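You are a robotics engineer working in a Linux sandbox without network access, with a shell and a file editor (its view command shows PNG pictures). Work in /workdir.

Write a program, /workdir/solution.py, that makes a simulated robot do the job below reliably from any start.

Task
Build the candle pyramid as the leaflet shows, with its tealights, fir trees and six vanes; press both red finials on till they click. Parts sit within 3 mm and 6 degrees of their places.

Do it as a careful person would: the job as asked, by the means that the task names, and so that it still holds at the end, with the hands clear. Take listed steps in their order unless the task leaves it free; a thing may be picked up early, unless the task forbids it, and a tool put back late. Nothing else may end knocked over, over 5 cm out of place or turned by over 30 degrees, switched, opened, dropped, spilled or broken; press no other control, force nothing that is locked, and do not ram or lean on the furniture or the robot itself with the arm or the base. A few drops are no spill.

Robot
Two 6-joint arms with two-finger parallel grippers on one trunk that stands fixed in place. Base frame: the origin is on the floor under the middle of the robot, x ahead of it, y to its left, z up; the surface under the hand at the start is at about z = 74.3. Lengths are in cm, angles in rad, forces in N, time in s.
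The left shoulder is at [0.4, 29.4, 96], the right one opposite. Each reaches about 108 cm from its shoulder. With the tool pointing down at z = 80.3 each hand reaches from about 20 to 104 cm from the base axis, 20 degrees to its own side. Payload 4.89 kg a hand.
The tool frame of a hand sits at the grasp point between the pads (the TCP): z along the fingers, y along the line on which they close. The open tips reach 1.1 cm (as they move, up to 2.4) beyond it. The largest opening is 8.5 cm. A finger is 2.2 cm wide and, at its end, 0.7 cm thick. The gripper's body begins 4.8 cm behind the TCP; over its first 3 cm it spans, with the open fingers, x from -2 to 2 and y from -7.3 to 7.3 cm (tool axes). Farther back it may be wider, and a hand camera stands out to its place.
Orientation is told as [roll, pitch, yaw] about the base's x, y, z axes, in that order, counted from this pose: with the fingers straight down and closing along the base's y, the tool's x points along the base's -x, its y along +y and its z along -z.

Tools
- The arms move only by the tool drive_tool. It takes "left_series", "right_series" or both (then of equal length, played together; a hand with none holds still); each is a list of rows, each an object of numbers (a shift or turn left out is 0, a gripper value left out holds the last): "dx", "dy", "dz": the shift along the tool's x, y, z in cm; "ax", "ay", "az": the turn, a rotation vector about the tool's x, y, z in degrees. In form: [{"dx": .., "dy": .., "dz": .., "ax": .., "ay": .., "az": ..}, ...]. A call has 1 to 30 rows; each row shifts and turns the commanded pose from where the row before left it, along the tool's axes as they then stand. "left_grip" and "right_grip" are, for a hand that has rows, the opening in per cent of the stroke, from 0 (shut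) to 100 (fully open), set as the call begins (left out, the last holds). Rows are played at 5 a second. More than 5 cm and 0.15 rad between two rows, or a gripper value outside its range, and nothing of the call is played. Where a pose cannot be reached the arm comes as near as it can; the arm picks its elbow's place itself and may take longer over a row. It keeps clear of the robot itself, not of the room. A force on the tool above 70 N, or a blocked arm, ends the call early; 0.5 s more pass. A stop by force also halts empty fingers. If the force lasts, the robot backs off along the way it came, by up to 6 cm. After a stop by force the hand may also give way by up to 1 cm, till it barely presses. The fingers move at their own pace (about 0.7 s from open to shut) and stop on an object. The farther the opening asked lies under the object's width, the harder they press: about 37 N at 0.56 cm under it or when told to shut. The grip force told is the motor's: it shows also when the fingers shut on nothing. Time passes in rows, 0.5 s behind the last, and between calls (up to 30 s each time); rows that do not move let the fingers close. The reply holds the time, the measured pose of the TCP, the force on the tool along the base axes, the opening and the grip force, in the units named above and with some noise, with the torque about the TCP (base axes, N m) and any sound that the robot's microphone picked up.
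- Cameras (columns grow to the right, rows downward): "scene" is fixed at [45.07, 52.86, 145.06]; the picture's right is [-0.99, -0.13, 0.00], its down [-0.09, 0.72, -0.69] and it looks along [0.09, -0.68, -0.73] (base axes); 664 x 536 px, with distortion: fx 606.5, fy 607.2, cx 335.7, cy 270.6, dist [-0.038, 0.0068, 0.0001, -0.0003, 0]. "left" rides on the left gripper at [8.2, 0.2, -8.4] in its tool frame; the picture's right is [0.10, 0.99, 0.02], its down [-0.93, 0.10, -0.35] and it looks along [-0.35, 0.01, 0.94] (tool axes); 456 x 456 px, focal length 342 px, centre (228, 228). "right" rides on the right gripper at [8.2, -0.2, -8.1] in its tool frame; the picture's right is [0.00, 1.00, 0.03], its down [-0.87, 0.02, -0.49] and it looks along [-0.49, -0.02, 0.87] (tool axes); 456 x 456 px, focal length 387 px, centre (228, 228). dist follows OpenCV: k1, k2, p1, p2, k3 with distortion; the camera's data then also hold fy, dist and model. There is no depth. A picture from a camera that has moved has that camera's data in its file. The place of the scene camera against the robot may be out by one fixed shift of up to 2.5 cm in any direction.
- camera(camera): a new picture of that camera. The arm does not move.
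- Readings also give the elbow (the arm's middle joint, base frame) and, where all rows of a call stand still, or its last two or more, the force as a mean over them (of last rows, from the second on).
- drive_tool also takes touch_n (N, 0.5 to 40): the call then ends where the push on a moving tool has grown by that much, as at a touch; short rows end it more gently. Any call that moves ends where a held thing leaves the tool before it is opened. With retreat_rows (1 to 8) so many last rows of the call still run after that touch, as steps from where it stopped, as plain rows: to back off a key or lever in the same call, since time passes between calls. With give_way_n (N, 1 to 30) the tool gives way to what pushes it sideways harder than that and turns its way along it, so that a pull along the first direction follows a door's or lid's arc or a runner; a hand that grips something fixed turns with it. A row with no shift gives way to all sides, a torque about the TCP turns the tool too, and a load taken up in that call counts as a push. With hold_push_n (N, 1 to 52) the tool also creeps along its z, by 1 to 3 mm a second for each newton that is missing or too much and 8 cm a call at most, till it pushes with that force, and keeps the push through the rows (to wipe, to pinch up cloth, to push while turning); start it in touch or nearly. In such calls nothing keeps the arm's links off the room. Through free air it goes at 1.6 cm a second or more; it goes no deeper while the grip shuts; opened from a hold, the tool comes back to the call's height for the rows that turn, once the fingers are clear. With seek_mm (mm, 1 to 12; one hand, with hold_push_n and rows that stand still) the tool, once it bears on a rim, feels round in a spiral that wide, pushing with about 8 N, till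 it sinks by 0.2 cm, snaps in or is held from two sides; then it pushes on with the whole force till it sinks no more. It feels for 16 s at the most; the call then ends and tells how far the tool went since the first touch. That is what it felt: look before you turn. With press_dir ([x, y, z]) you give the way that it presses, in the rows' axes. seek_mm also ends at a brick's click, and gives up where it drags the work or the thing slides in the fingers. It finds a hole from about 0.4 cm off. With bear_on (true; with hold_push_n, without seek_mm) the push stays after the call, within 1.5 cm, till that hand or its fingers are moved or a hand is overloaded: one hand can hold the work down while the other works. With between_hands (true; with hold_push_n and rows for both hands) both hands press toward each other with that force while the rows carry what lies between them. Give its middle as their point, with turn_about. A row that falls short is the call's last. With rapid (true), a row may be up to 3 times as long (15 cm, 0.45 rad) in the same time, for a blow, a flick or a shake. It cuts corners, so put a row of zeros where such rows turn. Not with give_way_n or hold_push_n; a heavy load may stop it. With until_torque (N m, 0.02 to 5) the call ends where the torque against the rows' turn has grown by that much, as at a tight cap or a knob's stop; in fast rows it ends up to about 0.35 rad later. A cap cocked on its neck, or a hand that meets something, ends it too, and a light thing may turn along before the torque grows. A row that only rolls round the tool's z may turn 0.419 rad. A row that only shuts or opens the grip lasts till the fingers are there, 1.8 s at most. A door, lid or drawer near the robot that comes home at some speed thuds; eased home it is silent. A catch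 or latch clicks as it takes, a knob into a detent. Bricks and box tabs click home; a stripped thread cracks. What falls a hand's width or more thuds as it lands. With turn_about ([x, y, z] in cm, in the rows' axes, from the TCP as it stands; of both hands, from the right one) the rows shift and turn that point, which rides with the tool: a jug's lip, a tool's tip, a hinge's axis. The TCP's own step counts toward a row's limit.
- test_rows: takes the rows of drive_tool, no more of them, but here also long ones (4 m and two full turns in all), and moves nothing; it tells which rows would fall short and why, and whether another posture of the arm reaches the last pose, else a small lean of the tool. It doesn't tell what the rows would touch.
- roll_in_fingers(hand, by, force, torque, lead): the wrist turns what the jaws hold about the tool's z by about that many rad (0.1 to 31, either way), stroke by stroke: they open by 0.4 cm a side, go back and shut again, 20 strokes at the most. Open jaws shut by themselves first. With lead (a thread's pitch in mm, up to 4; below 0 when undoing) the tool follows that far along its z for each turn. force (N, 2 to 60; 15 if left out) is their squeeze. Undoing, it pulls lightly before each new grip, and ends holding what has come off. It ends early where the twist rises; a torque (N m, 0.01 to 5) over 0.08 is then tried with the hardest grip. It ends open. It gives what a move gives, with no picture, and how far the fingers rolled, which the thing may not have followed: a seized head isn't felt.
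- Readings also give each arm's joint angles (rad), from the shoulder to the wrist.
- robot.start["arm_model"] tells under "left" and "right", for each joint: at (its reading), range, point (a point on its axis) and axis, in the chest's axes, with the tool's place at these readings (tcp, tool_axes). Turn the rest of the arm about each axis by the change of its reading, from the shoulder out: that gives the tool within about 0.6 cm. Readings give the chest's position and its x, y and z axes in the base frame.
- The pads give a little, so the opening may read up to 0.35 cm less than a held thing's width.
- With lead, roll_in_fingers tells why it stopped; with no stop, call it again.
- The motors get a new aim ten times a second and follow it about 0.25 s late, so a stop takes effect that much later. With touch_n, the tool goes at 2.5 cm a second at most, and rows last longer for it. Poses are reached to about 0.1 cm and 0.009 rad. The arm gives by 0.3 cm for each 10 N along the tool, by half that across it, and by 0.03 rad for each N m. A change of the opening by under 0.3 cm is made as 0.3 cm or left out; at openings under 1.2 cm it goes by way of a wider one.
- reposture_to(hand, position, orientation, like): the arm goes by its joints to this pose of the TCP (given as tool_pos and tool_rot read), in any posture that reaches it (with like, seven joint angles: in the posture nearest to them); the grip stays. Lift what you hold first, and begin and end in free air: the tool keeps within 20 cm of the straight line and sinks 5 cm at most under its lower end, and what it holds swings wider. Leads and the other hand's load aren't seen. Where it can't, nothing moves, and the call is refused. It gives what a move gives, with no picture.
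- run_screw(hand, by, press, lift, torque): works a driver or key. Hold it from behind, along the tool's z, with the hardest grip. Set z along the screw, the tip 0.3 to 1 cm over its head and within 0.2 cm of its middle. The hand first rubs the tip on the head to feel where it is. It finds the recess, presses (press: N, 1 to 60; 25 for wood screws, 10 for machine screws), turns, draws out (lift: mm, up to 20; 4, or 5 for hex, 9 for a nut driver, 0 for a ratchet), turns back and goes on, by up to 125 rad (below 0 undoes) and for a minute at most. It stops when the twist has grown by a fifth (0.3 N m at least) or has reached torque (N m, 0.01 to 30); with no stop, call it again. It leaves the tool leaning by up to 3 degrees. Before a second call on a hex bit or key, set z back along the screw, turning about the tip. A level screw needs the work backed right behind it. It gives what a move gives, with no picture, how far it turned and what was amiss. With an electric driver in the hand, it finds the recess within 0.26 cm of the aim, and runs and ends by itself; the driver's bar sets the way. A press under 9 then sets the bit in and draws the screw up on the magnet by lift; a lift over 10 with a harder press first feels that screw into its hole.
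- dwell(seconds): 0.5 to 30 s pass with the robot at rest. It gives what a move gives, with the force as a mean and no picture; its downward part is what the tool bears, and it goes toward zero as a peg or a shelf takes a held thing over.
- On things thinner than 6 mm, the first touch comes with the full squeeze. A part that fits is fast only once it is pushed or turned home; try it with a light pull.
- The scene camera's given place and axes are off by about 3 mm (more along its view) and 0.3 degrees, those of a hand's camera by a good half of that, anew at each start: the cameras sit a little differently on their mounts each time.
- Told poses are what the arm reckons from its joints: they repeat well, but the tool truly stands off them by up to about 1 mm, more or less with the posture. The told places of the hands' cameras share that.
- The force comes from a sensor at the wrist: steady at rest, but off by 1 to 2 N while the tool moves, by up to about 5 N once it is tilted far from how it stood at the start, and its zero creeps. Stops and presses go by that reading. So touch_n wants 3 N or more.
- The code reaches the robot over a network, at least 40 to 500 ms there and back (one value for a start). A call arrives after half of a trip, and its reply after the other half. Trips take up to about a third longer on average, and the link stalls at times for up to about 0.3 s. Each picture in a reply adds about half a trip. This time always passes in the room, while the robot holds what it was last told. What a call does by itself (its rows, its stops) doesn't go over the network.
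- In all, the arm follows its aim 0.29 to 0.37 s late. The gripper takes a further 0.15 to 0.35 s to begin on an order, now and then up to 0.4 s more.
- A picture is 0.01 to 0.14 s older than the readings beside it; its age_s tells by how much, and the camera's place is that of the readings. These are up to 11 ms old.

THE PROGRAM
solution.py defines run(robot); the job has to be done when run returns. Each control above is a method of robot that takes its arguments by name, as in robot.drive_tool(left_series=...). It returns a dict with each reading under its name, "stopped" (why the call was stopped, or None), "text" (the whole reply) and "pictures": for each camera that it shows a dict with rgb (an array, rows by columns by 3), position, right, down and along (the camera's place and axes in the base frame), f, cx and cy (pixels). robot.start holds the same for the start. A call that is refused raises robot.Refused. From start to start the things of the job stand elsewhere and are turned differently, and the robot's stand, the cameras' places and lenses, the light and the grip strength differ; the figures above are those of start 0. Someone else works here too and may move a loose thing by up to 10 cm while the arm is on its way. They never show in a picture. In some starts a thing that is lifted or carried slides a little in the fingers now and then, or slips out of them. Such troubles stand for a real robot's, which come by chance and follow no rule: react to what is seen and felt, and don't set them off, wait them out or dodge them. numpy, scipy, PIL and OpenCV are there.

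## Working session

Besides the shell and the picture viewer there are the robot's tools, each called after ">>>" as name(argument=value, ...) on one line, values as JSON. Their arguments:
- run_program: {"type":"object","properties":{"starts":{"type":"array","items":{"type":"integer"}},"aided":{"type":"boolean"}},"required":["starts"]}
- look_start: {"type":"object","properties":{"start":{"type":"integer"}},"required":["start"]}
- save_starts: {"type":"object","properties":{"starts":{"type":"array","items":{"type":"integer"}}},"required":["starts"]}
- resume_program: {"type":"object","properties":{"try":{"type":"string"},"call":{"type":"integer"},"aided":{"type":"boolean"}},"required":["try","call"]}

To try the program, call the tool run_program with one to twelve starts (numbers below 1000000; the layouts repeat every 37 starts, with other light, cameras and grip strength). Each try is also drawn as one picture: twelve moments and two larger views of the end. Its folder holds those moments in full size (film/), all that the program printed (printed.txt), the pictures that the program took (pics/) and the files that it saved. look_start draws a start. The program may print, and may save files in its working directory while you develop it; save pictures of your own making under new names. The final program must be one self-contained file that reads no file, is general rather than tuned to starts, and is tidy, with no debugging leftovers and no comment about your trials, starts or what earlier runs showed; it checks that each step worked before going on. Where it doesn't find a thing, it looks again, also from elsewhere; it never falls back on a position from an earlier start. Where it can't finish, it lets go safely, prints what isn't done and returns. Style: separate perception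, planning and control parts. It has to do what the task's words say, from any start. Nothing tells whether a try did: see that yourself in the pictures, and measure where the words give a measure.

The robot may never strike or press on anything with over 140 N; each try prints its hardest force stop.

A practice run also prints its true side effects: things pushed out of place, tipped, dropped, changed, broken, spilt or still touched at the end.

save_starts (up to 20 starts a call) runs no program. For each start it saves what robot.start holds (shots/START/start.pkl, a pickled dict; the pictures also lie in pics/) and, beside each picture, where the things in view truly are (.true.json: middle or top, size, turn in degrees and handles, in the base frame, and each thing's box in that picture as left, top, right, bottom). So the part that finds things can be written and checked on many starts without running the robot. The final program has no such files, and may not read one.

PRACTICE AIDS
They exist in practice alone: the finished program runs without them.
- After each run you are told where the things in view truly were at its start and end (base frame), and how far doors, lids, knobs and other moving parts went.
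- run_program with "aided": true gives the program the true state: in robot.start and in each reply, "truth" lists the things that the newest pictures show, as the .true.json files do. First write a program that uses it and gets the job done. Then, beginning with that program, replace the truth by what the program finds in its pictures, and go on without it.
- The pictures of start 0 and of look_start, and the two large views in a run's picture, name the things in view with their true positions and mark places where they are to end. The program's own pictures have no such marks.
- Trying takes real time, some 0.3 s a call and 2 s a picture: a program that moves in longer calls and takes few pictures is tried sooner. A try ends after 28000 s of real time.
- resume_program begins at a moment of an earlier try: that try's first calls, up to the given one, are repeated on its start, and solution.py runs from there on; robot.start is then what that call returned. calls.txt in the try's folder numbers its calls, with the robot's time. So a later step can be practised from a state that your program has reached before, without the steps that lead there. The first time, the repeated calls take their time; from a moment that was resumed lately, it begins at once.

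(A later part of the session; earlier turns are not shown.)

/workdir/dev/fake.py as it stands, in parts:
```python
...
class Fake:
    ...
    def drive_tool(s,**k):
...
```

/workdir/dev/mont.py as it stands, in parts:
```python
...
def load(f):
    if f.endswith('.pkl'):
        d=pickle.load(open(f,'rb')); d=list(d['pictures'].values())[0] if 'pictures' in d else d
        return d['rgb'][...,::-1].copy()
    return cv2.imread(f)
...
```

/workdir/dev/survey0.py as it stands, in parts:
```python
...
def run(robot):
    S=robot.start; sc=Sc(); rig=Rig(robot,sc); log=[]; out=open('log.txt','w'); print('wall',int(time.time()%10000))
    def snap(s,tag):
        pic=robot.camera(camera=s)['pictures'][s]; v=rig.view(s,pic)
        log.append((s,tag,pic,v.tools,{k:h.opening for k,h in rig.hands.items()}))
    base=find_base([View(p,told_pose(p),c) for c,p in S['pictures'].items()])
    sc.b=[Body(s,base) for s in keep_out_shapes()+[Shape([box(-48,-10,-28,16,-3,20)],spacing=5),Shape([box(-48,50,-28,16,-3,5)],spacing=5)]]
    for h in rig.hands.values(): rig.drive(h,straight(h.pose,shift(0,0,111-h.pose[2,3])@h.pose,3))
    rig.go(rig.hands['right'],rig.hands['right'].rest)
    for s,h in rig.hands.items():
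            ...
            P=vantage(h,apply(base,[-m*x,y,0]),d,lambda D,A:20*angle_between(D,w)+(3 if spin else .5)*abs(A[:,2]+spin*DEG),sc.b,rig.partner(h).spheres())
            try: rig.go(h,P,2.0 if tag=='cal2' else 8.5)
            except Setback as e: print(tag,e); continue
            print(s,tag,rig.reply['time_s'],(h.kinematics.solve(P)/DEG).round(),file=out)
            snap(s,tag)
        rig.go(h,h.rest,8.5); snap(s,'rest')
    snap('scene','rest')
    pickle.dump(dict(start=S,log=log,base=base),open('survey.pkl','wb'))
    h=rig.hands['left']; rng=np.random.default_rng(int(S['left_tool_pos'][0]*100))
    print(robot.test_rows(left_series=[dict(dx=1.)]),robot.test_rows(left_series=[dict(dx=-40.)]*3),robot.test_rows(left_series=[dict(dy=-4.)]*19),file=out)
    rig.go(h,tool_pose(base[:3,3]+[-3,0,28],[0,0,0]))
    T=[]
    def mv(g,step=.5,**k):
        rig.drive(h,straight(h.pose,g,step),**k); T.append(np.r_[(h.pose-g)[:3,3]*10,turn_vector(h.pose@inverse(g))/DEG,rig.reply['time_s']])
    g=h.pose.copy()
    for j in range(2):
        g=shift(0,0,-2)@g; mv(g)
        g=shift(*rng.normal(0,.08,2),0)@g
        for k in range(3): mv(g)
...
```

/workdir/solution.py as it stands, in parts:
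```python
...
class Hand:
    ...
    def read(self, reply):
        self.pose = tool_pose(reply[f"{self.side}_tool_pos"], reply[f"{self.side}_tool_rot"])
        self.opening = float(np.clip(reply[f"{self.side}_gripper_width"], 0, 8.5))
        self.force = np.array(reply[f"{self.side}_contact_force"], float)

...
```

View /workdir/start0/pics/000_scene.png

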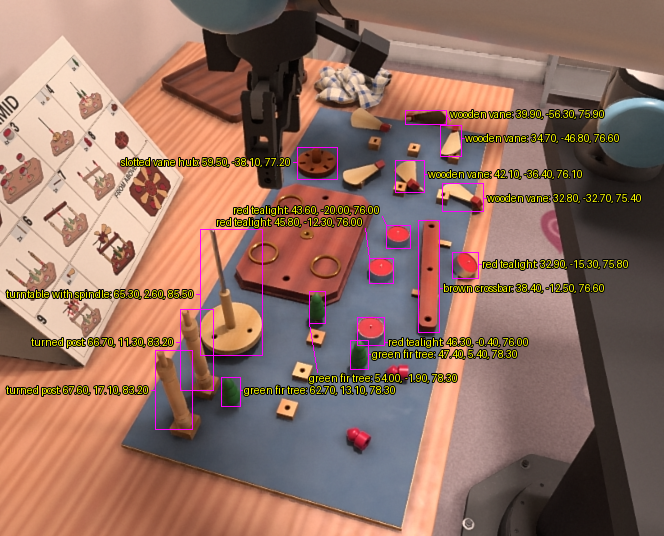

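```bash
cd /workdir && ls tmp data data/m36 | head -90; ls runs/*; cat tmp/*.py 2>/dev/null | head -40
```

```text
data:
m36

data/m36:
bar_0_0.pkl
bar_own.pkl
base_left0.pkl
base_left1.pkl
base_left2.pkl
base_left3.pkl
base_left4.pkl
base_left5.pkl
base_left6.pkl
base_left7.pkl
base_right0.pkl
base_right1.pkl
base_right2.pkl
base_right3.pkl
base_right4.pkl
base_right5.pkl
base_right6.pkl
base_right7.pkl
calls.txt
film
film.png
fin_0_0.pkl
fin_0_90.pkl
fin_own.pkl
hand0_135.pkl
hand0_45.pkl
hand4_135.pkl
hand4_45.pkl
hand8.5_135.pkl
hand8.5_45.pkl
hub_0_0.pkl
hub_1_0.pkl
hub_own.pkl
own0.pkl
own4.pkl
own8.5.pkl
pics
post_0_0.pkl
post_1_0.pkl
post_2_0.pkl
post_own.pkl
printed.txt
solution.py
tea_0_0.pkl
tea_0_90.pkl
tea_own.pkl
tree_0_0.pkl
tree_0_90.pkl
tree_own.pkl
turn_0_0.pkl
turn_1_0.pkl
turn_2_0.pkl
turn_own.pkl
vane_0_-45.pkl
vane_0_-90.pkl
vane_0_0.pkl
vane_0_135.pkl
vane_0_180.pkl
vane_0_30.pkl
vane_0_60.pkl
vane_0_90.pkl
vane_own.pkl

tmp:
log.txt
survey.pkl
runs/003_start0:
base0.pkl
calls.txt
film
film.png
fin0.pkl
hub0.pkl
leaf0.pkl
leaf1.pkl
leaf2.pkl
leaf3.pkl
leaf4.pkl
pics
printed.txt
solution.py
vane0.pkl

runs/004_start36:
bar_0_0.pkl
bar_own.pkl
base_left0.pkl
base_left1.pkl
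base_left2.pkl
base_left3.pkl
base_left4.pkl
base_left5.pkl
base_left6.pkl
base_left7.pkl
base_right0.pkl
base_right1.pkl
base_right2.pkl
base_right3.pkl
base_right4.pkl
base_right5.pkl
base_right6.pkl
base_right7.pkl
calls.txt
film
film.png
fin_0_0.pkl
fin_0_90.pkl
fin_own.pkl
hand0_135.pkl
hand0_45.pkl
hand4_135.pkl
hand4_45.pkl
hand8.5_135.pkl
hand8.5_45.pkl
hub_0_0.pkl
hub_1_0.pkl
hub_own.pkl
own0.pkl
own4.pkl
own8.5.pkl
pics
post_0_0.pkl
post_1_0.pkl
post_2_0.pkl
post_own.pkl
printed.txt
solution.py
tea_0_0.pkl
tea_0_90.pkl
tea_own.pkl
tree_0_0.pkl
tree_0_90.pkl
tree_own.pkl
turn_0_0.pkl
turn_1_0.pkl
turn_2_0.pkl
turn_own.pkl
vane_0_-45.pkl
vane_0_-90.pkl
vane_0_0.pkl
vane_0_135.pkl
vane_0_180.pkl
vane_0_30.pkl
vane_0_60.pkl
vane_0_90.pkl
vane_own.pkl

runs/005_start0:
calls.txt
film
film.png
pics
printed.txt
solution.py
survey.pkl

runs/005_start17:
calls.txt
film
film.png
pics
printed.txt
solution.py
survey.pkl

runs/005_start24:
calls.txt
film
film.png
pics
printed.txt
solution.py
survey.pkl
```

```bash
cd /workdir && sed -i 's/rig.go(h,tool_pose(base\[:3,3\]+\[-3,0,28\],\[0,0,0\]))/rig.go(h,tool_pose([52,12,108],[0,0,0]))/' dev/survey0.py && cat src/{00,10,20,30,50,55,70}*.py dev/survey0.py > solution.py && cat > dev/dry.py <<'E'
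import sys,pickle,time,os
sys.path[:0]=['/workdir','/workdir/dev']; os.chdir('/workdir/tmp')
import solution as S
from fake import Fake
for n in map(int,sys.argv[1:]):
    if n in (15,31): continue
    t=time.time()
    try: r=Fake(S,pickle.load(open(f'/workdir/shots/{n}/start.pkl','rb'))); S.run(r); print(n,'ok',round(r.t),round(time.time()-t,1))
    except Exception as e: print(n,'FAIL',repr(e))
E
export OMP_NUM_THREADS=1; (python dev/dry.py $(seq 0 18) | grep -v wall > tmp/a.txt &  python dev/dry.py $(seq 19 36) | grep -v wall > tmp/b.txt; wait); cat tmp/a.txt tmp/b.txt | tr '\n' ';'
```

```text
0 ok 66 0.3;1 ok 69 0.3;2 ok 66 0.3;3 ok 68 0.3;4 ok 67 0.4;5 ok 70 0.3;6 ok 63 0.3;7 ok 67 0.3;8 ok 67 0.3;9 ok 68 0.3;10 ok 65 0.3;11 ok 68 0.3;12 ok 68 0.3;13 ok 65 0.3;14 ok 66 0.3;16 ok 66 0.3;17 ok 72 0.3;18 ok 69 0.4;19 ok 69 0.4;20 ok 67 0.4;21 ok 68 0.3;22 ok 69 0.3;23 ok 70 0.3;24 ok 69 0.4;25 ok 66 0.3;26 ok 66 0.3;27 ok 69 0.3;28 ok 68 0.3;29 ok 69 0.3;30 ok 69 0.4;32 ok 66 0.3;33 ok 68 0.3;34 ok 70 0.3;35 ok 68 0.3;36 ok 67 0.3;
```

>>> run_program(starts=[0,17,24])

```text
start 0: the program ran to its end; ended at 77 s after 54 calls; force stops 0; side effects: none; picture: runs/006_start0/film.png
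truly, at the start (base frame, cm): red tealight middle [46.3, -0.4, 76.0], turned 83.0 degrees; red tealight middle [45.8, -12.3, 76.0], turned -39.0 degrees; red tealight middle [32.9, -15.3, 75.8], turned -91.0 degrees; red tealight middle [43.6, -20.0, 76.0], turned -131.0 degrees; turntable with spindle middle [65.3, 2.6, 85.5], turned -99.0 degrees; green fir tree middle [54.0, -1.9, 78.3], turned -176.0 degrees; green fir tree middle [47.4, 5.4, 78.3], turned -21.0 degrees; green fir tree middle [62.7, 13.1, 78.3], turned -169.0 degrees; turned post middle [66.7, 11.3, 83.2], turned -129.0 degrees; turned post middle [67.6, 17.1, 83.2], turned -99.0 degrees; brown crossbar middle [38.4, -12.5, 76.6], turned 90.0 degrees; slotted vane hub middle [59.5, -38.1, 77.2], turned -99.0 degrees; wooden vane middle [32.8, -32.7, 75.4], turned -46.0 degrees; wooden vane middle [39.9, -56.3, 75.9], turned 168.0 degrees; wooden vane middle [34.7, -46.8, 76.6], turned 83.0 degrees; wooden vane middle [42.1, -36.4, 76.1], turned -74.0 degrees
truly, at the end (base frame, cm): red tealight middle [46.3, -0.4, 76.0], turned 83.0 degrees; red tealight middle [45.8, -12.3, 76.0], turned -39.0 degrees; red tealight middle [32.9, -15.3, 75.8], turned -91.0 degrees; red tealight middle [43.6, -20.0, 76.0], turned -131.0 degrees; turntable with spindle middle [65.3, 2.6, 85.5], turned -99.0 degrees; green fir tree middle [54.0, -1.9, 78.3], turned -176.0 degrees; green fir tree middle [47.4, 5.4, 78.3], turned -21.0 degrees; green fir tree middle [62.7, 13.1, 78.3], turned -169.0 degrees; turned post middle [66.7, 11.3, 83.2], turned -129.0 degrees; turned post middle [67.6, 17.1, 83.2], turned -99.0 degrees; brown crossbar middle [38.4, -12.5, 76.6], turned 90.0 degrees; slotted vane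 hub middle [59.5, -38.1, 77.2], turned -99.0 degrees; wooden vane middle [32.8, -32.7, 75.4], turned -46.0 degrees; wooden vane middle [39.9, -56.3, 75.9], turned 168.0 degrees; wooden vane middle [34.7, -46.8, 76.6], turned 83.0 degrees; wooden vane middle [42.1, -36.4, 76.1], turned -74.0 degrees
wall 7692

start 17: the program ran to its end; ended at 83 s after 54 calls; force stops 0; side effects: none; picture: runs/006_start17/film.png
truly, at the start (base frame, cm): red tealight middle [68.8, 12.9, 75.8], turned -43.0 degrees; red tealight middle [71.0, -1.8, 75.8], turned -26.0 degrees; red tealight middle [70.6, -7.5, 75.8], turned -19.0 degrees; red tealight middle [72.5, -12.0, 75.8], turned -82.0 degrees; turntable with spindle middle [86.0, 17.6, 84.8], turned -84.0 degrees; green fir tree middle [75.8, 16.0, 78.0], turned -13.0 degrees; green fir tree middle [75.1, 19.3, 78.1], turned -84.0 degrees; green fir tree middle [81.5, 37.8, 77.2], turned -122.0 degrees; turned post middle [85.2, 25.9, 82.6], turned -131.0 degrees; turned post middle [84.6, 31.4, 82.6], turned -84.0 degrees; brown crossbar middle [65.7, -6.1, 76.4], turned 100.0 degrees; slotted vane hub middle [90.9, -21.1, 77.0], turned -84.0 degrees; wooden vane middle [67.7, -26.8, 76.1], turned 110.0 degrees; wooden vane middle [61.6, -26.3, 75.2], turned 65.0 degrees; wooden vane middle [75.5, -23.1, 76.7], turned -84.0 degrees; wooden vane middle [76.7, -45.4, 75.2], turned 158.0 degrees
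truly, at the end (base frame, cm): red tealight middle [68.8, 12.9, 75.8], turned -43.0 degrees; red tealight middle [71.0, -1.8, 75.8], turned -26.0 degrees; red tealight middle [70.6, -7.5, 75.8], turned -19.0 degrees; red tealight middle [72.5, -12.0, 75.8], turned -82.0 degrees; turntable with spindle middle [86.0, 17.6, 84.8], turned -84.0 degrees; green fir tree middle [75.8, 16.0, 78.0], turned -13.0 degrees; green fir tree middle [75.1, 19.3, 78.1], turned -84.0 degrees; green fir tree middle [81.5, 37.8, 77.2], turned -122.0 degrees; turned post middle [85.2, 25.9, 82.6], turned -131.0 degrees; turned post middle [84.6, 31.4, 82.6], turned -84.0 degrees; brown crossbar middle [65.7, -6.1, 76.4], turned 100.0 degrees; slotted vane hub middle [90.9, -21.1, 77.0], turned -84.0 degrees; wooden vane middle [67.7, -26.8, 76.1], turned 110.0 degrees; wooden vane middle [61.6, -26.3, 75.2], turned 65.0 degrees; wooden vane middle [75.5, -23.1, 76.7], turned -84.0 degrees; wooden vane middle [76.7, -45.4, 75.2], turned 158.0 degrees
wall 7691

start 24: the program ran to its end; ended at 77 s after 54 calls; force stops 0; side effects: none; picture: runs/006_start24/film.png
truly, at the start (base frame, cm): red tealight middle [37.8, 38.2, 74.9], turned -10.0 degrees; red tealight middle [42.8, 13.6, 74.9], turned 178.0 degrees; red tealight middle [34.1, 9.7, 74.9], turned -162.0 degrees; turntable with spindle middle [55.3, 36.1, 84.1], turned -76.0 degrees; green fir tree middle [36.9, 25.2, 77.1], turned 166.0 degrees; green fir tree middle [48.4, 36.6, 75.1], turned 137.0 degrees; green fir tree middle [44.6, 46.2, 77.1], turned 93.0 degrees; turned post middle [53.2, 44.4, 81.8], turned -76.0 degrees; turned post middle [51.4, 52.4, 81.7], turned -115.0 degrees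; brown crossbar middle [38.9, 8.8, 75.4], turned 104.0 degrees; slotted vane hub middle [71.8, -7.9, 76.0], turned 10.0 degrees; wooden vane middle [46.7, -21.9, 75.1], turned 103.0 degrees; wooden vane middle [50.6, -6.6, 75.7], turned -76.0 degrees; wooden vane middle [53.4, -18.1, 75.7], turned -76.0 degrees; wooden vane middle [57.8, -4.8, 75.7], turned -76.0 degrees; wooden vane middle [61.4, -19.0, 75.1], turned -111.0 degrees
truly, at the end (base frame, cm): red tealight middle [37.8, 38.2, 74.9], turned -10.0 degrees; red tealight middle [42.8, 13.6, 74.9], turned 178.0 degrees; red tealight middle [34.1, 9.7, 74.9], turned -162.0 degrees; red tealight middle [46.5, -0.4, 74.9], turned -90.0 degrees; turntable with spindle middle [55.3, 36.1, 84.1], turned -76.0 degrees; green fir tree middle [36.9, 25.2, 77.1], turned 166.0 degrees; green fir tree middle [48.4, 36.6, 75.1], turned 137.0 degrees; green fir tree middle [44.6, 46.2, 77.1], turned 93.0 degrees; turned post middle [53.2, 44.4, 81.8], turned -76.0 degrees; turned post middle [51.4, 52.4, 81.7], turned -115.0 degrees; brown crossbar middle [38.9, 8.8, 75.4], turned 104.0 degrees; slotted vane hub middle [71.8, -7.9, 76.0], turned 10.0 degrees; wooden vane middle [42.1, -10.6, 75.1], turned -2.0 degrees; wooden vane middle [46.7, -21.9, 75.1], turned 103.0 degrees; wooden vane middle [50.6, -6.6, 75.7], turned -76.0 degrees; wooden vane middle [53.4, -18.1, 75.7], turned -76.0 degrees
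wall 7692
```

```bash
cd /workdir && cat runs/006_start0/log.txt; tail -22 runs/006_start17/log.txt; cat > dev/surveymont.py <<'E'
import sys,pickle,cv2,numpy as np
d=pickle.load(open(sys.argv[1],'rb')); ims=[]
for s,tag,pic,tools,op in d['log']:
    if tag=='rest': continue
    im=cv2.resize(pic['rgb'][...,::-1],(380,380),interpolation=cv2.INTER_AREA).copy(); cv2.putText(im,s+' '+tag,(3,14),0,.5,(0,255,255),1); ims.append(im)
while len(ims)%4: ims.append(ims[0]*0)
cv2.imwrite(sys.argv[2],np.vstack([np.hstack(ims[k:k+4]) for k in range(0,len(ims),4)]))
E
python dev/surveymont.py runs/006_start0/survey.pkl v/s0.png
```

```text
left end0 6.2 [[-17.  10.  -0.   0.  19.  68.]]
left end1 8.6 [[-45.  15.  26.  32.  24.  73.]]
left mid 11.0 [[-39.  10.  -0.   0.  32.  55.]]
left cal0 14.9 [[-41.   0.  -0.  91.  39.  50.]]
left cal1 17.9 [[-47. -18.  18.  38.  37.  83.]]
left cal2 22.5 [[-40.   0.  -0. -90.  38.  55.]]
right end0 29.5 [[23. 20. -1.  2.  3. 87.]]
right end1 32.1 [[-18.  16.  28.  20.  -7. 112.]]
right mid 34.5 [[ -8.  10.  -0.   2.  -8. 104.]]
right cal0 38.2 [[-18.  10.  -1.  96.  23.  77.]]
right cal1 41.6 [[-14. -20.   1.  32.   8. 128.]]
right cal2 46.3 [[-21.   2.  15. -82.  10.  98.]]
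{'stopped': None, 'text': 'every row is in reach', 'every row is in reach': '', 'pictures': {}} {'stopped': None, 'text': 'left hand would fall short: row 2, 3 (row 2: joint 3 at its end (1 is at the shoulder); short by 33.5 cm and 0.0 rad; no clear posture reaches the last pose from here)', 'left hand would fall short': 'row 2, 3 (row 2: joint 3 at its end (1 is at the shoulder); short by 33.5 cm and 0.0 rad; no clear posture reaches the last pose from here)', 'pictures': {}} {'stopped': None, 'text': 'left hand would fall short: row 17, 18, 19 (row 17: the arm would meet the other arm; short by 0.4 cm and 0.0 rad; no clear posture reaches the last pose from here; it does with the tool turned by [-0.524, 0.0, 0.0] rad about the base axes)', 'left hand would fall short': 'row 17, 18, 19 (row 17: the arm would meet the other arm; short by 0.4 cm and 0.0 rad; no clear posture reaches the last pose from here; it does with the tool turned by [-0.524, 0.0, 0.0] rad about the base axes)', 'pictures': {}}
[[ 0.1  -0.1   0.1  -0.06 -0.11  0.   55.  ]
 [-0.36  0.48  0.2  -0.06 -0.11  0.   56.  ]
 [ 0.04 -0.72  0.2  -0.06 -0.11  0.   57.  ]
 [ 0.74  0.18  0.4   0.34  0.4  -0.06 58.  ]
 [-0.66 -0.12 -0.4  -0.17 -0.23 -0.06 59.4 ]
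 [ 0.74  0.08 -0.6  -0.17 -0.23 -0.06 60.6 ]
 [-0.26 -0.32  0.4   0.23  0.29 -0.06 61.8 ]
 [-0.36  0.48 -0.2   0.23  0.29 -0.06 63.6 ]
 [ 0.12  0.31 -0.3  -0.29 -0.23 -0.06 64.6 ]
 [ 0.02  0.31 -0.3  -0.17 -0.23 -0.06 65.6 ]
 [ 0.02 -0.59  0.4   0.11  0.29  0.34 66.8 ]
 [ 0.22  0.41  0.1   0.12 -0.23 -0.06 68.2 ]
 [ 0.22  0.31 -0.2   0.12 -0.23 -0.06 69.6 ]
 [-0.78 -0.79 -0.1   0.11  0.29 -0.06 70.8 ]]
3 3.04 72.6
2.5 2.51 74.0
0 0.0 75.3
2 2.01 76.9
right cal0 43.9 [[-30.  -7.  17. 131.  51.  35.]]
right cal1 47.7 [[-19. -30.   0.  30.  39.  86.]]
right cal2 52.3 [[-17.   0.  -0. -92.  51.  33.]]
{'stopped': None, 'text': 'every row is in reach', 'every row is in reach': '', 'pictures': {}} {'stopped': None, 'text': 'left hand would fall short: row 2, 3 (row 2: joint 3 at its end (1 is at the shoulder); short by 33.2 cm and 0.0 rad; no clear posture reaches the last pose from here)', 'left hand would fall short': 'row 2, 3 (row 2: joint 3 at its end (1 is at the shoulder); short by 33.2 cm and 0.0 rad; no clear posture reaches the last pose from here)', 'pictures': {}} {'stopped': None, 'text': 'left hand would fall short: row 17, 18, 19 (row 17: the arm would meet the other arm; short by 0.6 cm and 0.0 rad; no clear posture reaches the last pose from here; it does with the tool turned by [-0.524, 0.0, 0.0] rad about the base axes)', 'left hand would fall short': 'row 17, 18, 19 (row 17: the arm would meet the other arm; short by 0.6 cm and 0.0 rad; no clear posture reaches the last pose from here; it does with the tool turned by [-0.524, 0.0, 0.0] rad about the base axes)', 'pictures': {}}
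[[ 0.3   0.3   0.5  -0.23  0.12  0.   61.4 ]
 [ 0.2  -0.32 -0.5  -0.23  0.12  0.   62.4 ]
 [ 0.4   0.68  0.6   0.34 -0.   -0.   63.4 ]
 [-1.   -0.32 -0.6  -0.17  0.11  0.   64.4 ]
 [ 0.2  -0.42  0.7   0.23 -0.4   0.   65.6 ]
 [ 0.4  -0.22 -0.4  -0.17  0.11  0.   67.  ]
 [-0.7   0.28 -0.4  -0.17  0.11  0.   68.2 ]
 [ 0.4   0.08  0.2  -0.17  0.11  0.   69.8 ]
 [ 0.44  0.26  0.3   0.29 -0.   -0.   70.8 ]
 [ 0.44  0.26  0.4   0.29 -0.   -0.   71.8 ]
 [-0.66 -0.64 -0.7  -0.29 -0.4  -0.   72.7 ]
 [-0.46  0.66  0.3  -0.17  0.11  0.   73.9 ]
 [ 0.24 -0.14  0.2   0.29 -0.   -0.   75.3 ]
 [ 0.14 -0.44 -0.4  -0.17  0.11  0.   76.7 ]]
3 3.04 78.5
2.5 2.52 79.9
0 0.0 81.3
2 1.99 82.7
```

View /workdir/v/s0.png

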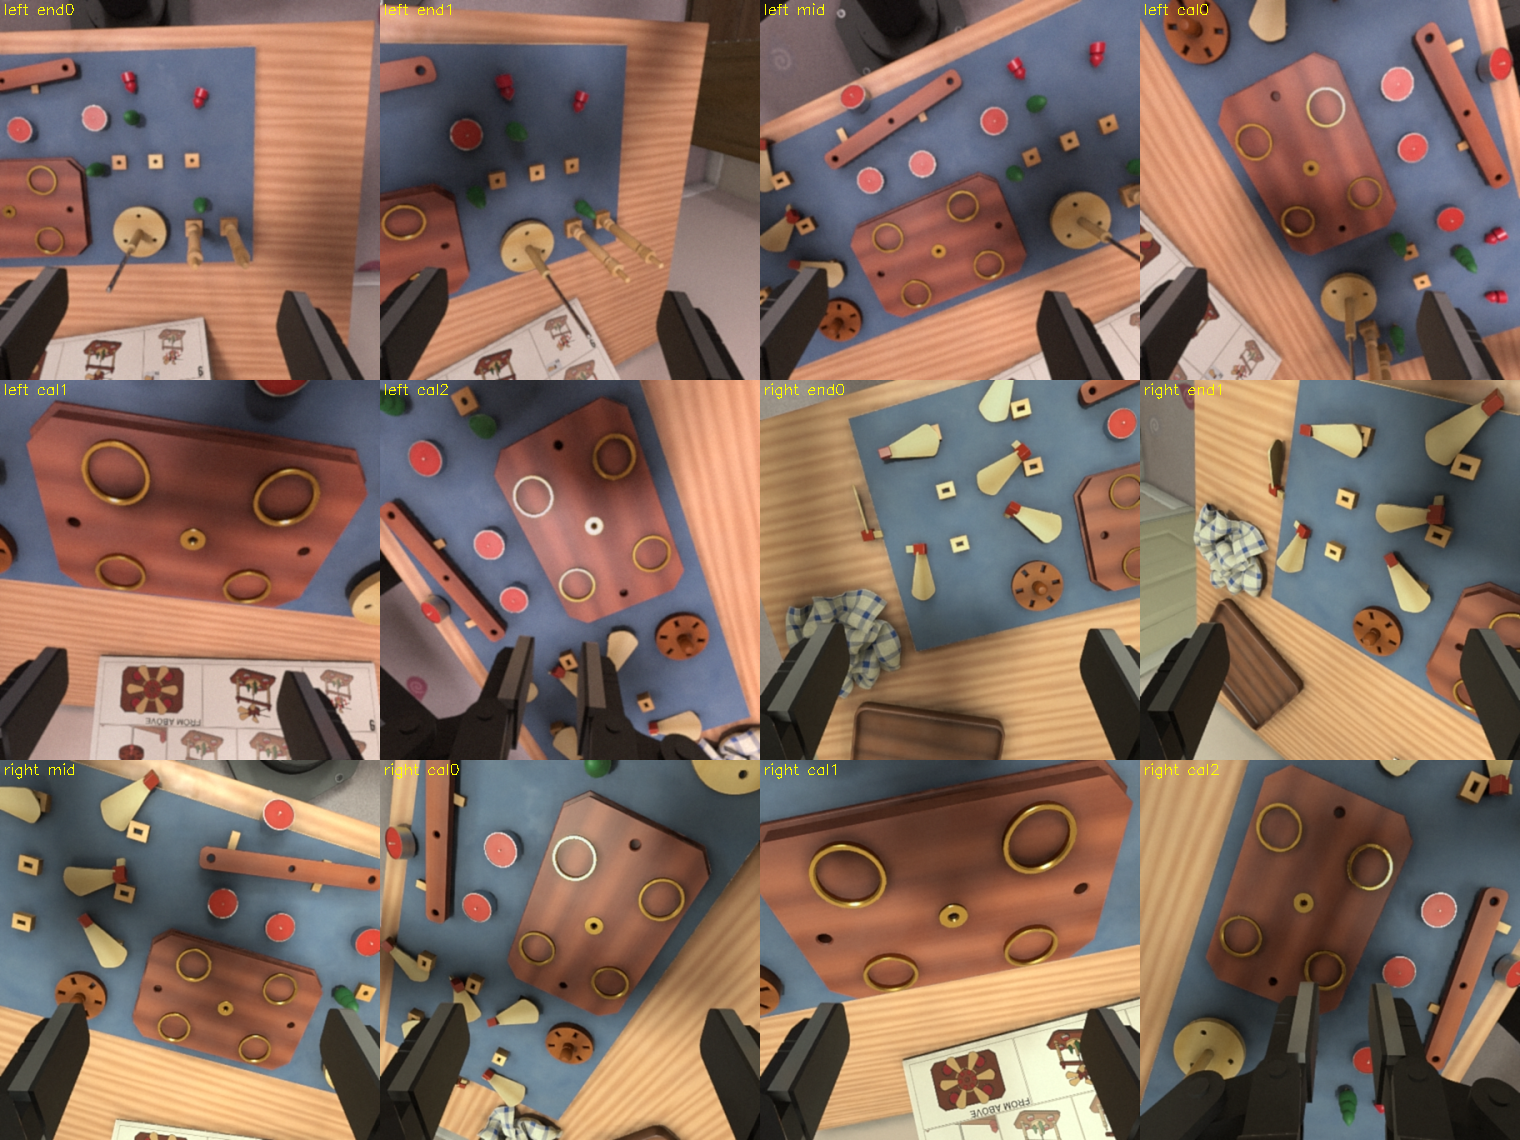

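```bash
cd /workdir && head -c 1500 runs/006_start0/calls.txt; echo; python - <<'E'
import pickle,numpy as np,solution as S
np.set_printoptions(suppress=True,precision=3,linewidth=160)
for n in (0,17):
    d=pickle.load(open(f'runs/006_start{n}/survey.pkl','rb'))
    print(d['start']['left_tool_pos'],d['start']['right_tool_pos'])
    for s,tag,pic,tools,op in d['log']:
        if s=='scene': continue
        T=tools[s]; R=S.Rotation.from_matrix(T[:3,:3]@S.TOOL_DOWN)
        print(s,tag,T[:3,3],R.as_euler('xyz',degrees=True),R.as_rotvec(degrees=True))
print({k:v for k,v in pic.items() if k!='rgb'}); print({k:v for k,v in d['log'][0][2].items() if k!='rgb'})
E
```

```text
1 1.0 s drive_tool
2 2.6 s drive_tool
3 4.4 s drive_tool
4 6.2 s drive_tool
5 6.4 s camera
6 8.6 s drive_tool
7 8.8 s camera
8 11.0 s drive_tool
9 11.2 s camera
10 14.9 s drive_tool
11 15.0 s camera
12 17.9 s drive_tool
13 18.0 s camera
14 22.5 s drive_tool
15 22.6 s camera
16 27.3 s drive_tool
17 27.4 s camera
18 29.5 s drive_tool
19 29.6 s camera
20 32.1 s drive_tool
21 32.2 s camera
22 34.5 s drive_tool
23 34.6 s camera
24 38.2 s drive_tool
25 38.4 s camera
26 41.6 s drive_tool
27 41.8 s camera
28 46.3 s drive_tool
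29 46.4 s camera
30 50.3 s drive_tool
31 50.4 s camera
32 50.5 s camera
33 50.8 s test_rows
34 50.9 s test_rows
35 51.0 s test_rows
36 53.4 s drive_tool
37 55.0 s drive_tool
38 56.0 s drive_tool
39 57.0 s drive_tool
40 58.0 s drive_tool
41 59.4 s drive_tool
42 60.6 s drive_tool
43 61.8 s drive_tool
44 63.6 s drive_tool
45 64.6 s drive_tool
46 65.6 s drive_tool
47 66.8 s drive_tool
48 68.2 s drive_tool
49 69.6 s drive_tool
50 70.8 s drive_tool
51 72.6 s drive_tool
52 74.0 s drive_tool
53 75.3 s drive_tool
54 76.9 s drive_tool

[55.78, 5.25, 109.75] [53.5, -41.96, 101.05]
left end0 [ 58.043  11.753 112.676] [  0.209   9.949 -16.934] [  1.677   9.845 -16.909]
left end1 [ 46.403  -2.667 106.172] [ 29.816  -0.008 -17.065] [ 29.592  -4.448 -16.675]
left mid [ 49.887 -10.715 108.713] [  0.051  10.068 -39.012] [  3.476   9.658 -38.914]
left cal0 [ 54.732 -17.972 104.91 ] [ 0.044  0.416 49.882] [-0.14   0.409 49.881]
left cal1 [ 53.431 -17.902  91.938] [  2.534 -24.869  -6.98 ] [  0.977 -24.983  -6.319]
left cal2 [ 54.963 -16.686 103.027] [   0.215    0.294 -130.244] [   0.448   -0.089 -130.244]
left rest [ 42.086  37.983 111.237] [ 0.224  0.293 -0.14 ] [ 0.224  0.293 -0.141]
right end0 [ 50.588 -46.313 112.066] [  0.094  20.261 -24.73 ] [  4.464  19.924 -24.487]
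right end1 [ 40.28  -28.462 104.458] [-31.254   5.344   0.41 ] [-31.25    5.1     1.857]
right mid [ 42.574 -22.934 108.085] [-0.092 10.096  6.399] [-0.655 10.081  6.39 ]
right cal0 [ 59.325  -9.535 103.021] [ -9.945   0.389 -77.05 ] [ -8.136   7.013 -76.809]
right cal1 [ 51.956 -17.317  90.462] [ 10.131 -17.434 -19.645] [  6.967 -18.926 -17.902]
right cal2 [ 53.744 -16.443 102.327] [  0.23   15.276 102.729] [-13.52   11.142 102.016]
right rest [ 41.865 -37.946 110.885] [ 0.382  0.115 -0.208] [ 0.382  0.114 -0.208]
[60.14, 28.51, 104.05] [52.41, -19.87, 104.55]
left end0 [ 72.168  24.781 111.78 ] [  8.13   16.136 -31.148] [ 12.265  13.526 -32.033]
left end1 [ 65.439   8.99  103.389] [ 40.491  20.848 -23.558] [ 43.758  11.504 -29.7  ]
left mid [ 69.014   3.122 107.849] [  8.044  16.341 -49.696] [ 14.575  11.828 -50.415]
left cal0 [ 76.692  -7.874 103.071] [-9.019  4.713 97.807] [-10.733  -4.195  97.893]
left cal1 [76.182 -3.434 88.928] [  2.387 -24.845  11.457] [  4.826 -24.527  11.792]
left cal2 [ 77.869  -1.164 101.785] [  10.29    14.26  -108.969] [  20.527   -0.083 -109.277]
left rest [ 41.911  37.904 111.139] [ 0.185 -0.14  -0.068] [ 0.185 -0.141 -0.068]
right end0 [ 78.423 -36.179 112.532] [  7.403  12.965 -62.021] [ 13.659   7.676 -62.493]
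right end1 [ 65.501 -19.079 105.197] [ -2.312 -25.04  -35.65 ] [ -9.993 -23.522 -35.573]
right mid [ 73.555  -8.96  108.582] [ 0.282 10.123 14.522] [-1.003 10.105 14.46 ]
right cal0 [ 76.471   5.786 103.288] [  16.277   -7.769 -103.37 ] [   4.605  -20.079 -101.316]
right cal1 [77.303 -3.759 90.699] [ 15.914 -25.612 -15.403] [ 12.115 -27.356 -11.496]
right cal2 [ 80.469  -5.12  102.675] [ -0.056  -0.174 108.83 ] [  0.127  -0.171 108.83 ]
right rest [ 41.947 -38.002 110.966] [ 0.144 -0.258 -0.088] [ 0.144 -0.258 -0.087]
{'position': array([  59.62, -100.18,  169.96]), 'right': array([ 0.982, -0.19 ,  0.   ]), 'down': array([-0.128, -0.662, -0.738]), 'along': array([ 0.14 ,  0.725, -0.675]), 'f': 692.4, 'cx': 342.9, 'cy': 262.7, 'fy': 693.9, 'dist': array([-0.031,  0.029,  0.   ,  0.001,  0.   ]), 'model': 'radial', 'age_s': 0.027}
{'position': array([ 67.08,  26.5 , 122.01]), 'right': array([0.532, 0.84 , 0.102]), 'down': array([ 0.806, -0.54 ,  0.241]), 'along': array([ 0.258, -0.046, -0.965]), 'f': 332.1, 'cx': 228.0, 'cy': 228.0, 'age_s': 0.04}
```

```bash
cd /workdir && cat > dev/test1.py <<'E'
import pickle
np.set_printoptions(suppress=True,precision=3,linewidth=160)
def run(robot):
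    out=open('log.txt','w'); P=lambda *a:print(*a,file=out,flush=True)
    def d(rows,**k):
        r=robot.drive_tool(left_series=rows,**k); return np.r_[r['left_tool_pos'],np.degrees(r['left_tool_rot'])],r
    x0,r=d([dict(dz=-2.,dx=1.03,dy=1.57,az=5.,ay=4.)]*3); P(r['text']); P(x0)
    for key,st,n in (('dx',.025,10),('dx',-.025,10),('dy',.025,8),('ay',.125,10),('ay',-.125,8)):
        P(key,st)
        for i in range(n): x,r=d([{key:st}]); P(x-x0,r['left_joint angles'])
    P('dz .3 + dx .025')
    for i in range(8): x,r=d([dict(dz=.3*(-1)**i,dx=.025)]); P(x-x0)
    P('touch')
    for i in range(8): x,r=d([dict(dx=.025)],touch_n=5); P(x-x0)
    P('give')
    for i in range(8): x,r=d([dict(dx=.025)],give_way_n=5); P(x-x0)
    P(r['text'])
E
cat src/{00,10,20,30,50,55,70}*.py dev/test1.py > solution.py
```

```text
(no output)
```

>>> run_program(starts=[0], aided=true)

```text
start 0: the program ran to its end; ended at 71 s after 71 calls; force stops 0; side effects: none; picture: runs/007_start0/film.png
truly, at the start (base frame, cm): red tealight middle [46.3, -0.4, 76.0], turned 83.0 degrees; red tealight middle [45.8, -12.3, 76.0], turned -39.0 degrees; red tealight middle [32.9, -15.3, 75.8], turned -91.0 degrees; red tealight middle [43.6, -20.0, 76.0], turned -131.0 degrees; turntable with spindle middle [65.3, 2.6, 85.5], turned -99.0 degrees; green fir tree middle [54.0, -1.9, 78.3], turned -176.0 degrees; green fir tree middle [47.4, 5.4, 78.3], turned -21.0 degrees; green fir tree middle [62.7, 13.1, 78.3], turned -169.0 degrees; turned post middle [66.7, 11.3, 83.2], turned -129.0 degrees; turned post middle [67.6, 17.1, 83.2], turned -99.0 degrees; brown crossbar middle [38.4, -12.5, 76.6], turned 90.0 degrees; slotted vane hub middle [59.5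, -38.1, 77.2], turned -99.0 degrees; wooden vane middle [32.8, -32.7, 75.4], turned -46.0 degrees; wooden vane middle [39.9, -56.3, 75.9], turned 168.0 degrees; wooden vane middle [34.7, -46.8, 76.6], turned 83.0 degrees; wooden vane middle [42.1, -36.4, 76.1], turned -74.0 degrees
truly, at the end (base frame, cm): red tealight middle [46.3, -0.4, 76.0], turned 83.0 degrees; red tealight middle [45.8, -12.3, 76.0], turned -39.0 degrees; red tealight middle [32.9, -15.3, 75.8], turned -91.0 degrees; red tealight middle [43.6, -20.0, 76.0], turned -131.0 degrees; turntable with spindle middle [65.3, 2.6, 85.5], turned -99.0 degrees; green fir tree middle [54.0, -1.9, 78.3], turned -176.0 degrees; green fir tree middle [47.4, 5.4, 78.3], turned -21.0 degrees; green fir tree middle [62.7, 13.1, 78.3], turned -169.0 degrees; turned post middle [66.7, 11.3, 83.2], turned -129.0 degrees; turned post middle [67.6, 17.1, 83.2], turned -99.0 degrees; brown crossbar middle [38.4, -12.5, 76.6], turned 90.0 degrees; slotted vane hub middle [59.5, -38.1, 77.2], turned -99.0 degrees; wooden vane middle [32.8, -32.7, 75.4], turned -46.0 degrees; wooden vane middle [39.9, -56.3, 75.9], turned 168.0 degrees; wooden vane middle [34.7, -46.8, 76.6], turned 83.0 degrees; wooden vane middle [42.1, -36.4, 76.1], turned -74.0 degrees
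```

```bash
cd /workdir && cat runs/007_start0/log.txt | cut -c1-150
```

```text
time_s: 1.4
left_tool_pos: [53.56, 10.15, 115.93]
left_tool_rot: [-0.031, 0.202, -0.263]
left_contact_force: [-1.0, -0.5, 0.4]
left_torque: [0.1, -0.16, -0.04]
left_gripper_width: 8.51
left_grip_force: 0.0
left_joint angles: [0.333, 0.272, 0.0, 1.178, 1.251, 1.525, 0.068]
left_elbow: [16.59, 37.61, 136.91]
right_tool_pos: [53.5, -41.95, 101.05]
right_tool_rot: [0.0, 0.0, 0.0]
right_contact_force: [0.3, -0.2, -0.1]
right_torque: [0.03, 0.05, 0.0]
right_gripper_width: 8.51
right_grip_force: 0.1
right_joint angles: [-0.284, -0.031, 0.0, 1.946, 1.915, 1.571, -0.284]
right_elbow: [4.9, -41.0, 138.5]
left joints allow a turn about the tool's z of: [3.142, -2.967]
chest position: [0.0, 0.01, 96.01]
chest axes: [[1.0, 0.0, 0.0], [0.0, 1.0, 0.0], [0.0, 0.0, 1.0]]
[ 53.56   10.15  115.93   -1.776  11.574 -15.069]
dx 0.025
[ 0.    -0.01  -0.01   0.     0.229  0.   ] [0.333, 0.274, 0.0, 1.176, 1.248, 1.525, 0.07]
[-0.09   0.    -0.01  -0.057  0.115  0.   ] [0.335, 0.272, 0.0, 1.178, 1.248, 1.525, 0.07]
[-0.07   0.02  -0.02  -0.057  0.115  0.   ] [0.335, 0.272, 0.0, 1.178, 1.248, 1.525, 0.07]
[-0.07   0.02  -0.01  -0.057  0.115  0.   ] [0.335, 0.272, 0.0, 1.178, 1.248, 1.525, 0.07]
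[-0.07   0.01  -0.01  -0.057  0.115  0.   ] [0.335, 0.272, 0.0, 1.178, 1.248, 1.525, 0.07]
[-0.16   0.1   -0.02  -0.057  0.115  0.   ] [0.333, 0.269, 0.0, 1.183, 1.25, 1.525, 0.068]
[-0.15   0.09  -0.02  -0.057  0.115  0.   ] [0.333, 0.269, 0.0, 1.183, 1.25, 1.525, 0.068]
[-0.16   0.09  -0.02  -0.057  0.115  0.   ] [0.333, 0.269, 0.0, 1.183, 1.25, 1.525, 0.068]
[-0.15   0.09  -0.02  -0.057  0.115  0.   ] [0.333, 0.269, 0.0, 1.183, 1.25, 1.525, 0.068]
[-0.16   0.09  -0.02  -0.057  0.115  0.   ] [0.333, 0.269, 0.0, 1.183, 1.25, 1.525, 0.068]
dx -0.025
[-0.15   0.09  -0.02  -0.057  0.115  0.   ] [0.333, 0.269, 0.0, 1.183, 1.25, 1.525, 0.068]
[-0.15   0.09  -0.02  -0.057  0.115  0.   ] [0.333, 0.269, 0.0, 1.183, 1.25, 1.525, 0.068]
[-0.15   0.09  -0.02  -0.057  0.115  0.   ] [0.333, 0.269, 0.0, 1.183, 1.25, 1.525, 0.068]
[-0.15   0.09  -0.02  -0.057  0.115  0.   ] [0.333, 0.269, 0.0, 1.183, 1.25, 1.525, 0.068]
[-0.15   0.09  -0.02  -0.057  0.115  0.   ] [0.333, 0.269, 0.0, 1.183, 1.25, 1.525, 0.068]
[-0.07   0.03   0.     0.     0.229 -0.057] [0.333, 0.272, 0.0, 1.178, 1.248, 1.525, 0.07]
[-0.07   0.05   0.    -0.057  0.115  0.   ] [0.333, 0.272, 0.0, 1.178, 1.248, 1.525, 0.07]
[-0.07   0.05   0.    -0.057  0.115  0.   ] [0.333, 0.272, 0.0, 1.178, 1.248, 1.525, 0.07]
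[-0.07   0.05   0.    -0.057  0.115  0.   ] [0.333, 0.272, 0.0, 1.178, 1.248, 1.525, 0.07]
[-0.07   0.05   0.    -0.057  0.115  0.   ] [0.333, 0.272, 0.0, 1.178, 1.248, 1.525, 0.07]
dy 0.025
[0.02  0.02  0.01  0.    0.229 0.   ] [0.333, 0.274, 0.0, 1.176, 1.248, 1.525, 0.068]
[ 0.02   0.02   0.02   0.     0.115 -0.057] [0.333, 0.274, 0.0, 1.176, 1.248, 1.525, 0.068]
[ 0.02   0.02   0.01   0.     0.115 -0.057] [0.333, 0.274, 0.0, 1.176, 1.248, 1.525, 0.068]
[ 0.02   0.02   0.01   0.     0.115 -0.057] [0.333, 0.274, 0.0, 1.176, 1.248, 1.525, 0.068]
[-0.01   0.17   0.01   0.     0.115 -0.057] [0.332, 0.272, 0.0, 1.178, 1.248, 1.525, 0.066]
[ 0.     0.17   0.01   0.     0.115 -0.057] [0.332, 0.272, 0.0, 1.178, 1.248, 1.525, 0.066]
[-0.01   0.17   0.01   0.     0.115 -0.057] [0.332, 0.272, 0.0, 1.178, 1.248, 1.525, 0.066]
[ 0.     0.17   0.01   0.     0.115 -0.057] [0.332, 0.272, 0.0, 1.178, 1.248, 1.525, 0.066]
ay 0.125
[ 0.     0.17   0.01   0.     0.115 -0.057] [0.332, 0.272, 0.0, 1.178, 1.248, 1.525, 0.066]
[ 0.     0.17   0.01   0.     0.115 -0.057] [0.332, 0.272, 0.0, 1.178, 1.248, 1.525, 0.066]
[ 0.     0.16  -0.01   0.286  0.859  0.057] [0.333, 0.281, 0.0, 1.166, 1.232, 1.529, 0.07]
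[0.01  0.16  0.    0.286 0.859 0.057] [0.333, 0.281, 0.0, 1.166, 1.232, 1.529, 0.07]
[0.    0.16  0.01  0.286 0.859 0.057] [0.333, 0.281, 0.0, 1.166, 1.232, 1.529, 0.07]
[0.    0.16  0.    0.286 0.859 0.057] [0.333, 0.281, 0.0, 1.166, 1.232, 1.529, 0.07]
[0.    0.16  0.    0.286 0.859 0.057] [0.333, 0.281, 0.0, 1.166, 1.232, 1.529, 0.07]
[ 0.02   0.16   0.     0.115  1.318 -0.057] [0.332, 0.286, 0.0, 1.157, 1.222, 1.525, 0.066]
[ 0.01   0.16   0.     0.115  1.318 -0.057] [0.332, 0.286, 0.0, 1.157, 1.222, 1.525, 0.066]
[ 0.01   0.16   0.     0.115  1.318 -0.057] [0.332, 0.286, 0.0, 1.157, 1.222, 1.525, 0.066]
ay -0.125
[ 0.01   0.16   0.     0.115  1.318 -0.057] [0.332, 0.286, 0.0, 1.157, 1.222, 1.525, 0.066]
[ 0.01   0.16   0.     0.115  1.318 -0.057] [0.332, 0.286, 0.0, 1.157, 1.222, 1.525, 0.066]
[ 0.01   0.16   0.     0.115  1.318 -0.057] [0.332, 0.286, 0.0, 1.157, 1.222, 1.525, 0.066]
[ 0.01   0.16   0.     0.115  1.318 -0.057] [0.332, 0.286, 0.0, 1.157, 1.222, 1.525, 0.066]
[0.    0.16  0.01  0.286 0.802 0.057] [0.333, 0.281, 0.0, 1.164, 1.232, 1.529, 0.07]
[0.01  0.16  0.    0.286 0.802 0.057] [0.333, 0.281, 0.0, 1.166, 1.232, 1.529, 0.07]
[0.01  0.16  0.    0.286 0.802 0.057] [0.333, 0.281, 0.0, 1.166, 1.232, 1.529, 0.07]
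[0.01  0.16  0.    0.286 0.802 0.057] [0.333, 0.281, 0.0, 1.166, 1.232, 1.529, 0.07]
dz .3 + dx .025
[-0.08   0.24  -0.31   0.286  0.802  0.057]
[-0.02   0.14  -0.01   0.286  0.802  0.057]
[-0.12   0.18  -0.3    0.286  0.802  0.057]
[-0.05   0.2   -0.01   0.286  0.802  0.057]
[-0.11   0.19  -0.28   0.286  0.802  0.057]
[-0.15   0.18   0.02   0.286  0.802  0.057]
[-0.12   0.21  -0.25   0.286  0.802  0.057]
[-0.13   0.19  -0.02   0.286  0.802  0.057]
touch
[-0.13   0.19  -0.03   0.286  0.802  0.057]
[-0.13   0.19  -0.02   0.286  0.802  0.057]
[-0.13   0.19  -0.02   0.286  0.802  0.057]
[-0.21   0.2    0.04   0.286  0.802  0.057]
[-0.19   0.21   0.03   0.286  0.802  0.057]
[-0.19   0.21   0.03   0.286  0.802  0.057]
[-0.28   0.26   0.06   0.286  0.802  0.057]
[-0.28   0.25   0.05   0.286  0.802  0.057]
give
[-0.28   0.25   0.05   0.286  0.802  0.057]
[-0.28   0.25   0.05   0.286  0.802  0.057]
[-0.28   0.25   0.05   0.286  0.802  0.057]
[-0.39   0.23   0.04   0.286  0.802  0.057]
[-0.39   0.23   0.03   0.286  0.802  0.057]
[-0.39   0.23   0.04   0.286  0.802  0.057]
[-0.39   0.23   0.03   0.286  0.802  0.057]
[-0.39   0.23   0.04   0.286  0.802  0.057]
time_s: 71.1
left_tool_pos: [53.17, 10.38, 115.97]
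left_tool_rot: [-0.026, 0.216, -0.262]
left_contact_force: [-0.8, 0.1, 0.1]
left_torque: [0.01, -0.11, -0.01]
left_gripper_width: 8.51
left_grip_force: 0.0
left_joint angles: [0.333, 0.272, 0.0, 1.176, 1.234, 1.529, 0.07]
left_elbow: [16.5, 37.6, 136.91]
right_tool_pos: [53.5, -41.96, 101.05]
right_tool_rot: [0.0, 0.0, 0.0]
right_contact_force: [0.3, 0.4, 0.0]
right_torque: [-0.06, 0.05, 0.01]
right_gripper_width: 8.51
right_grip_force: 0.0
right_joint angles: [-0.284, -0.031, 0.0, 1.946, 1.915, 1.571, -0.284]
right_elbow: [4.9, -41.0, 138.5]
left joints allow a turn about the tool's z of: [2.967, -2.967]
chest position: [0.0, 0.01, 96.01]
chest axes: [[1.0, 0.0, 0.0], [0.0, 1.0, 0.0], [0.0, 0.0, 1.0]]
```

```bash
cd /workdir
python - <<'E'
s=open('dev/survey0.py').read()
s=s[:s.index("    h=rig.hands['left']; rng")].replace("; print('wall',int(time.time()%10000))","")
open('dev/survey0.py','w').write(s)
E
cat src/{00,10,20,30,50,55,70}*.py dev/survey0.py > solution.py; python dev/dry.py 0
```

```text
0 ok 46 0.3
```

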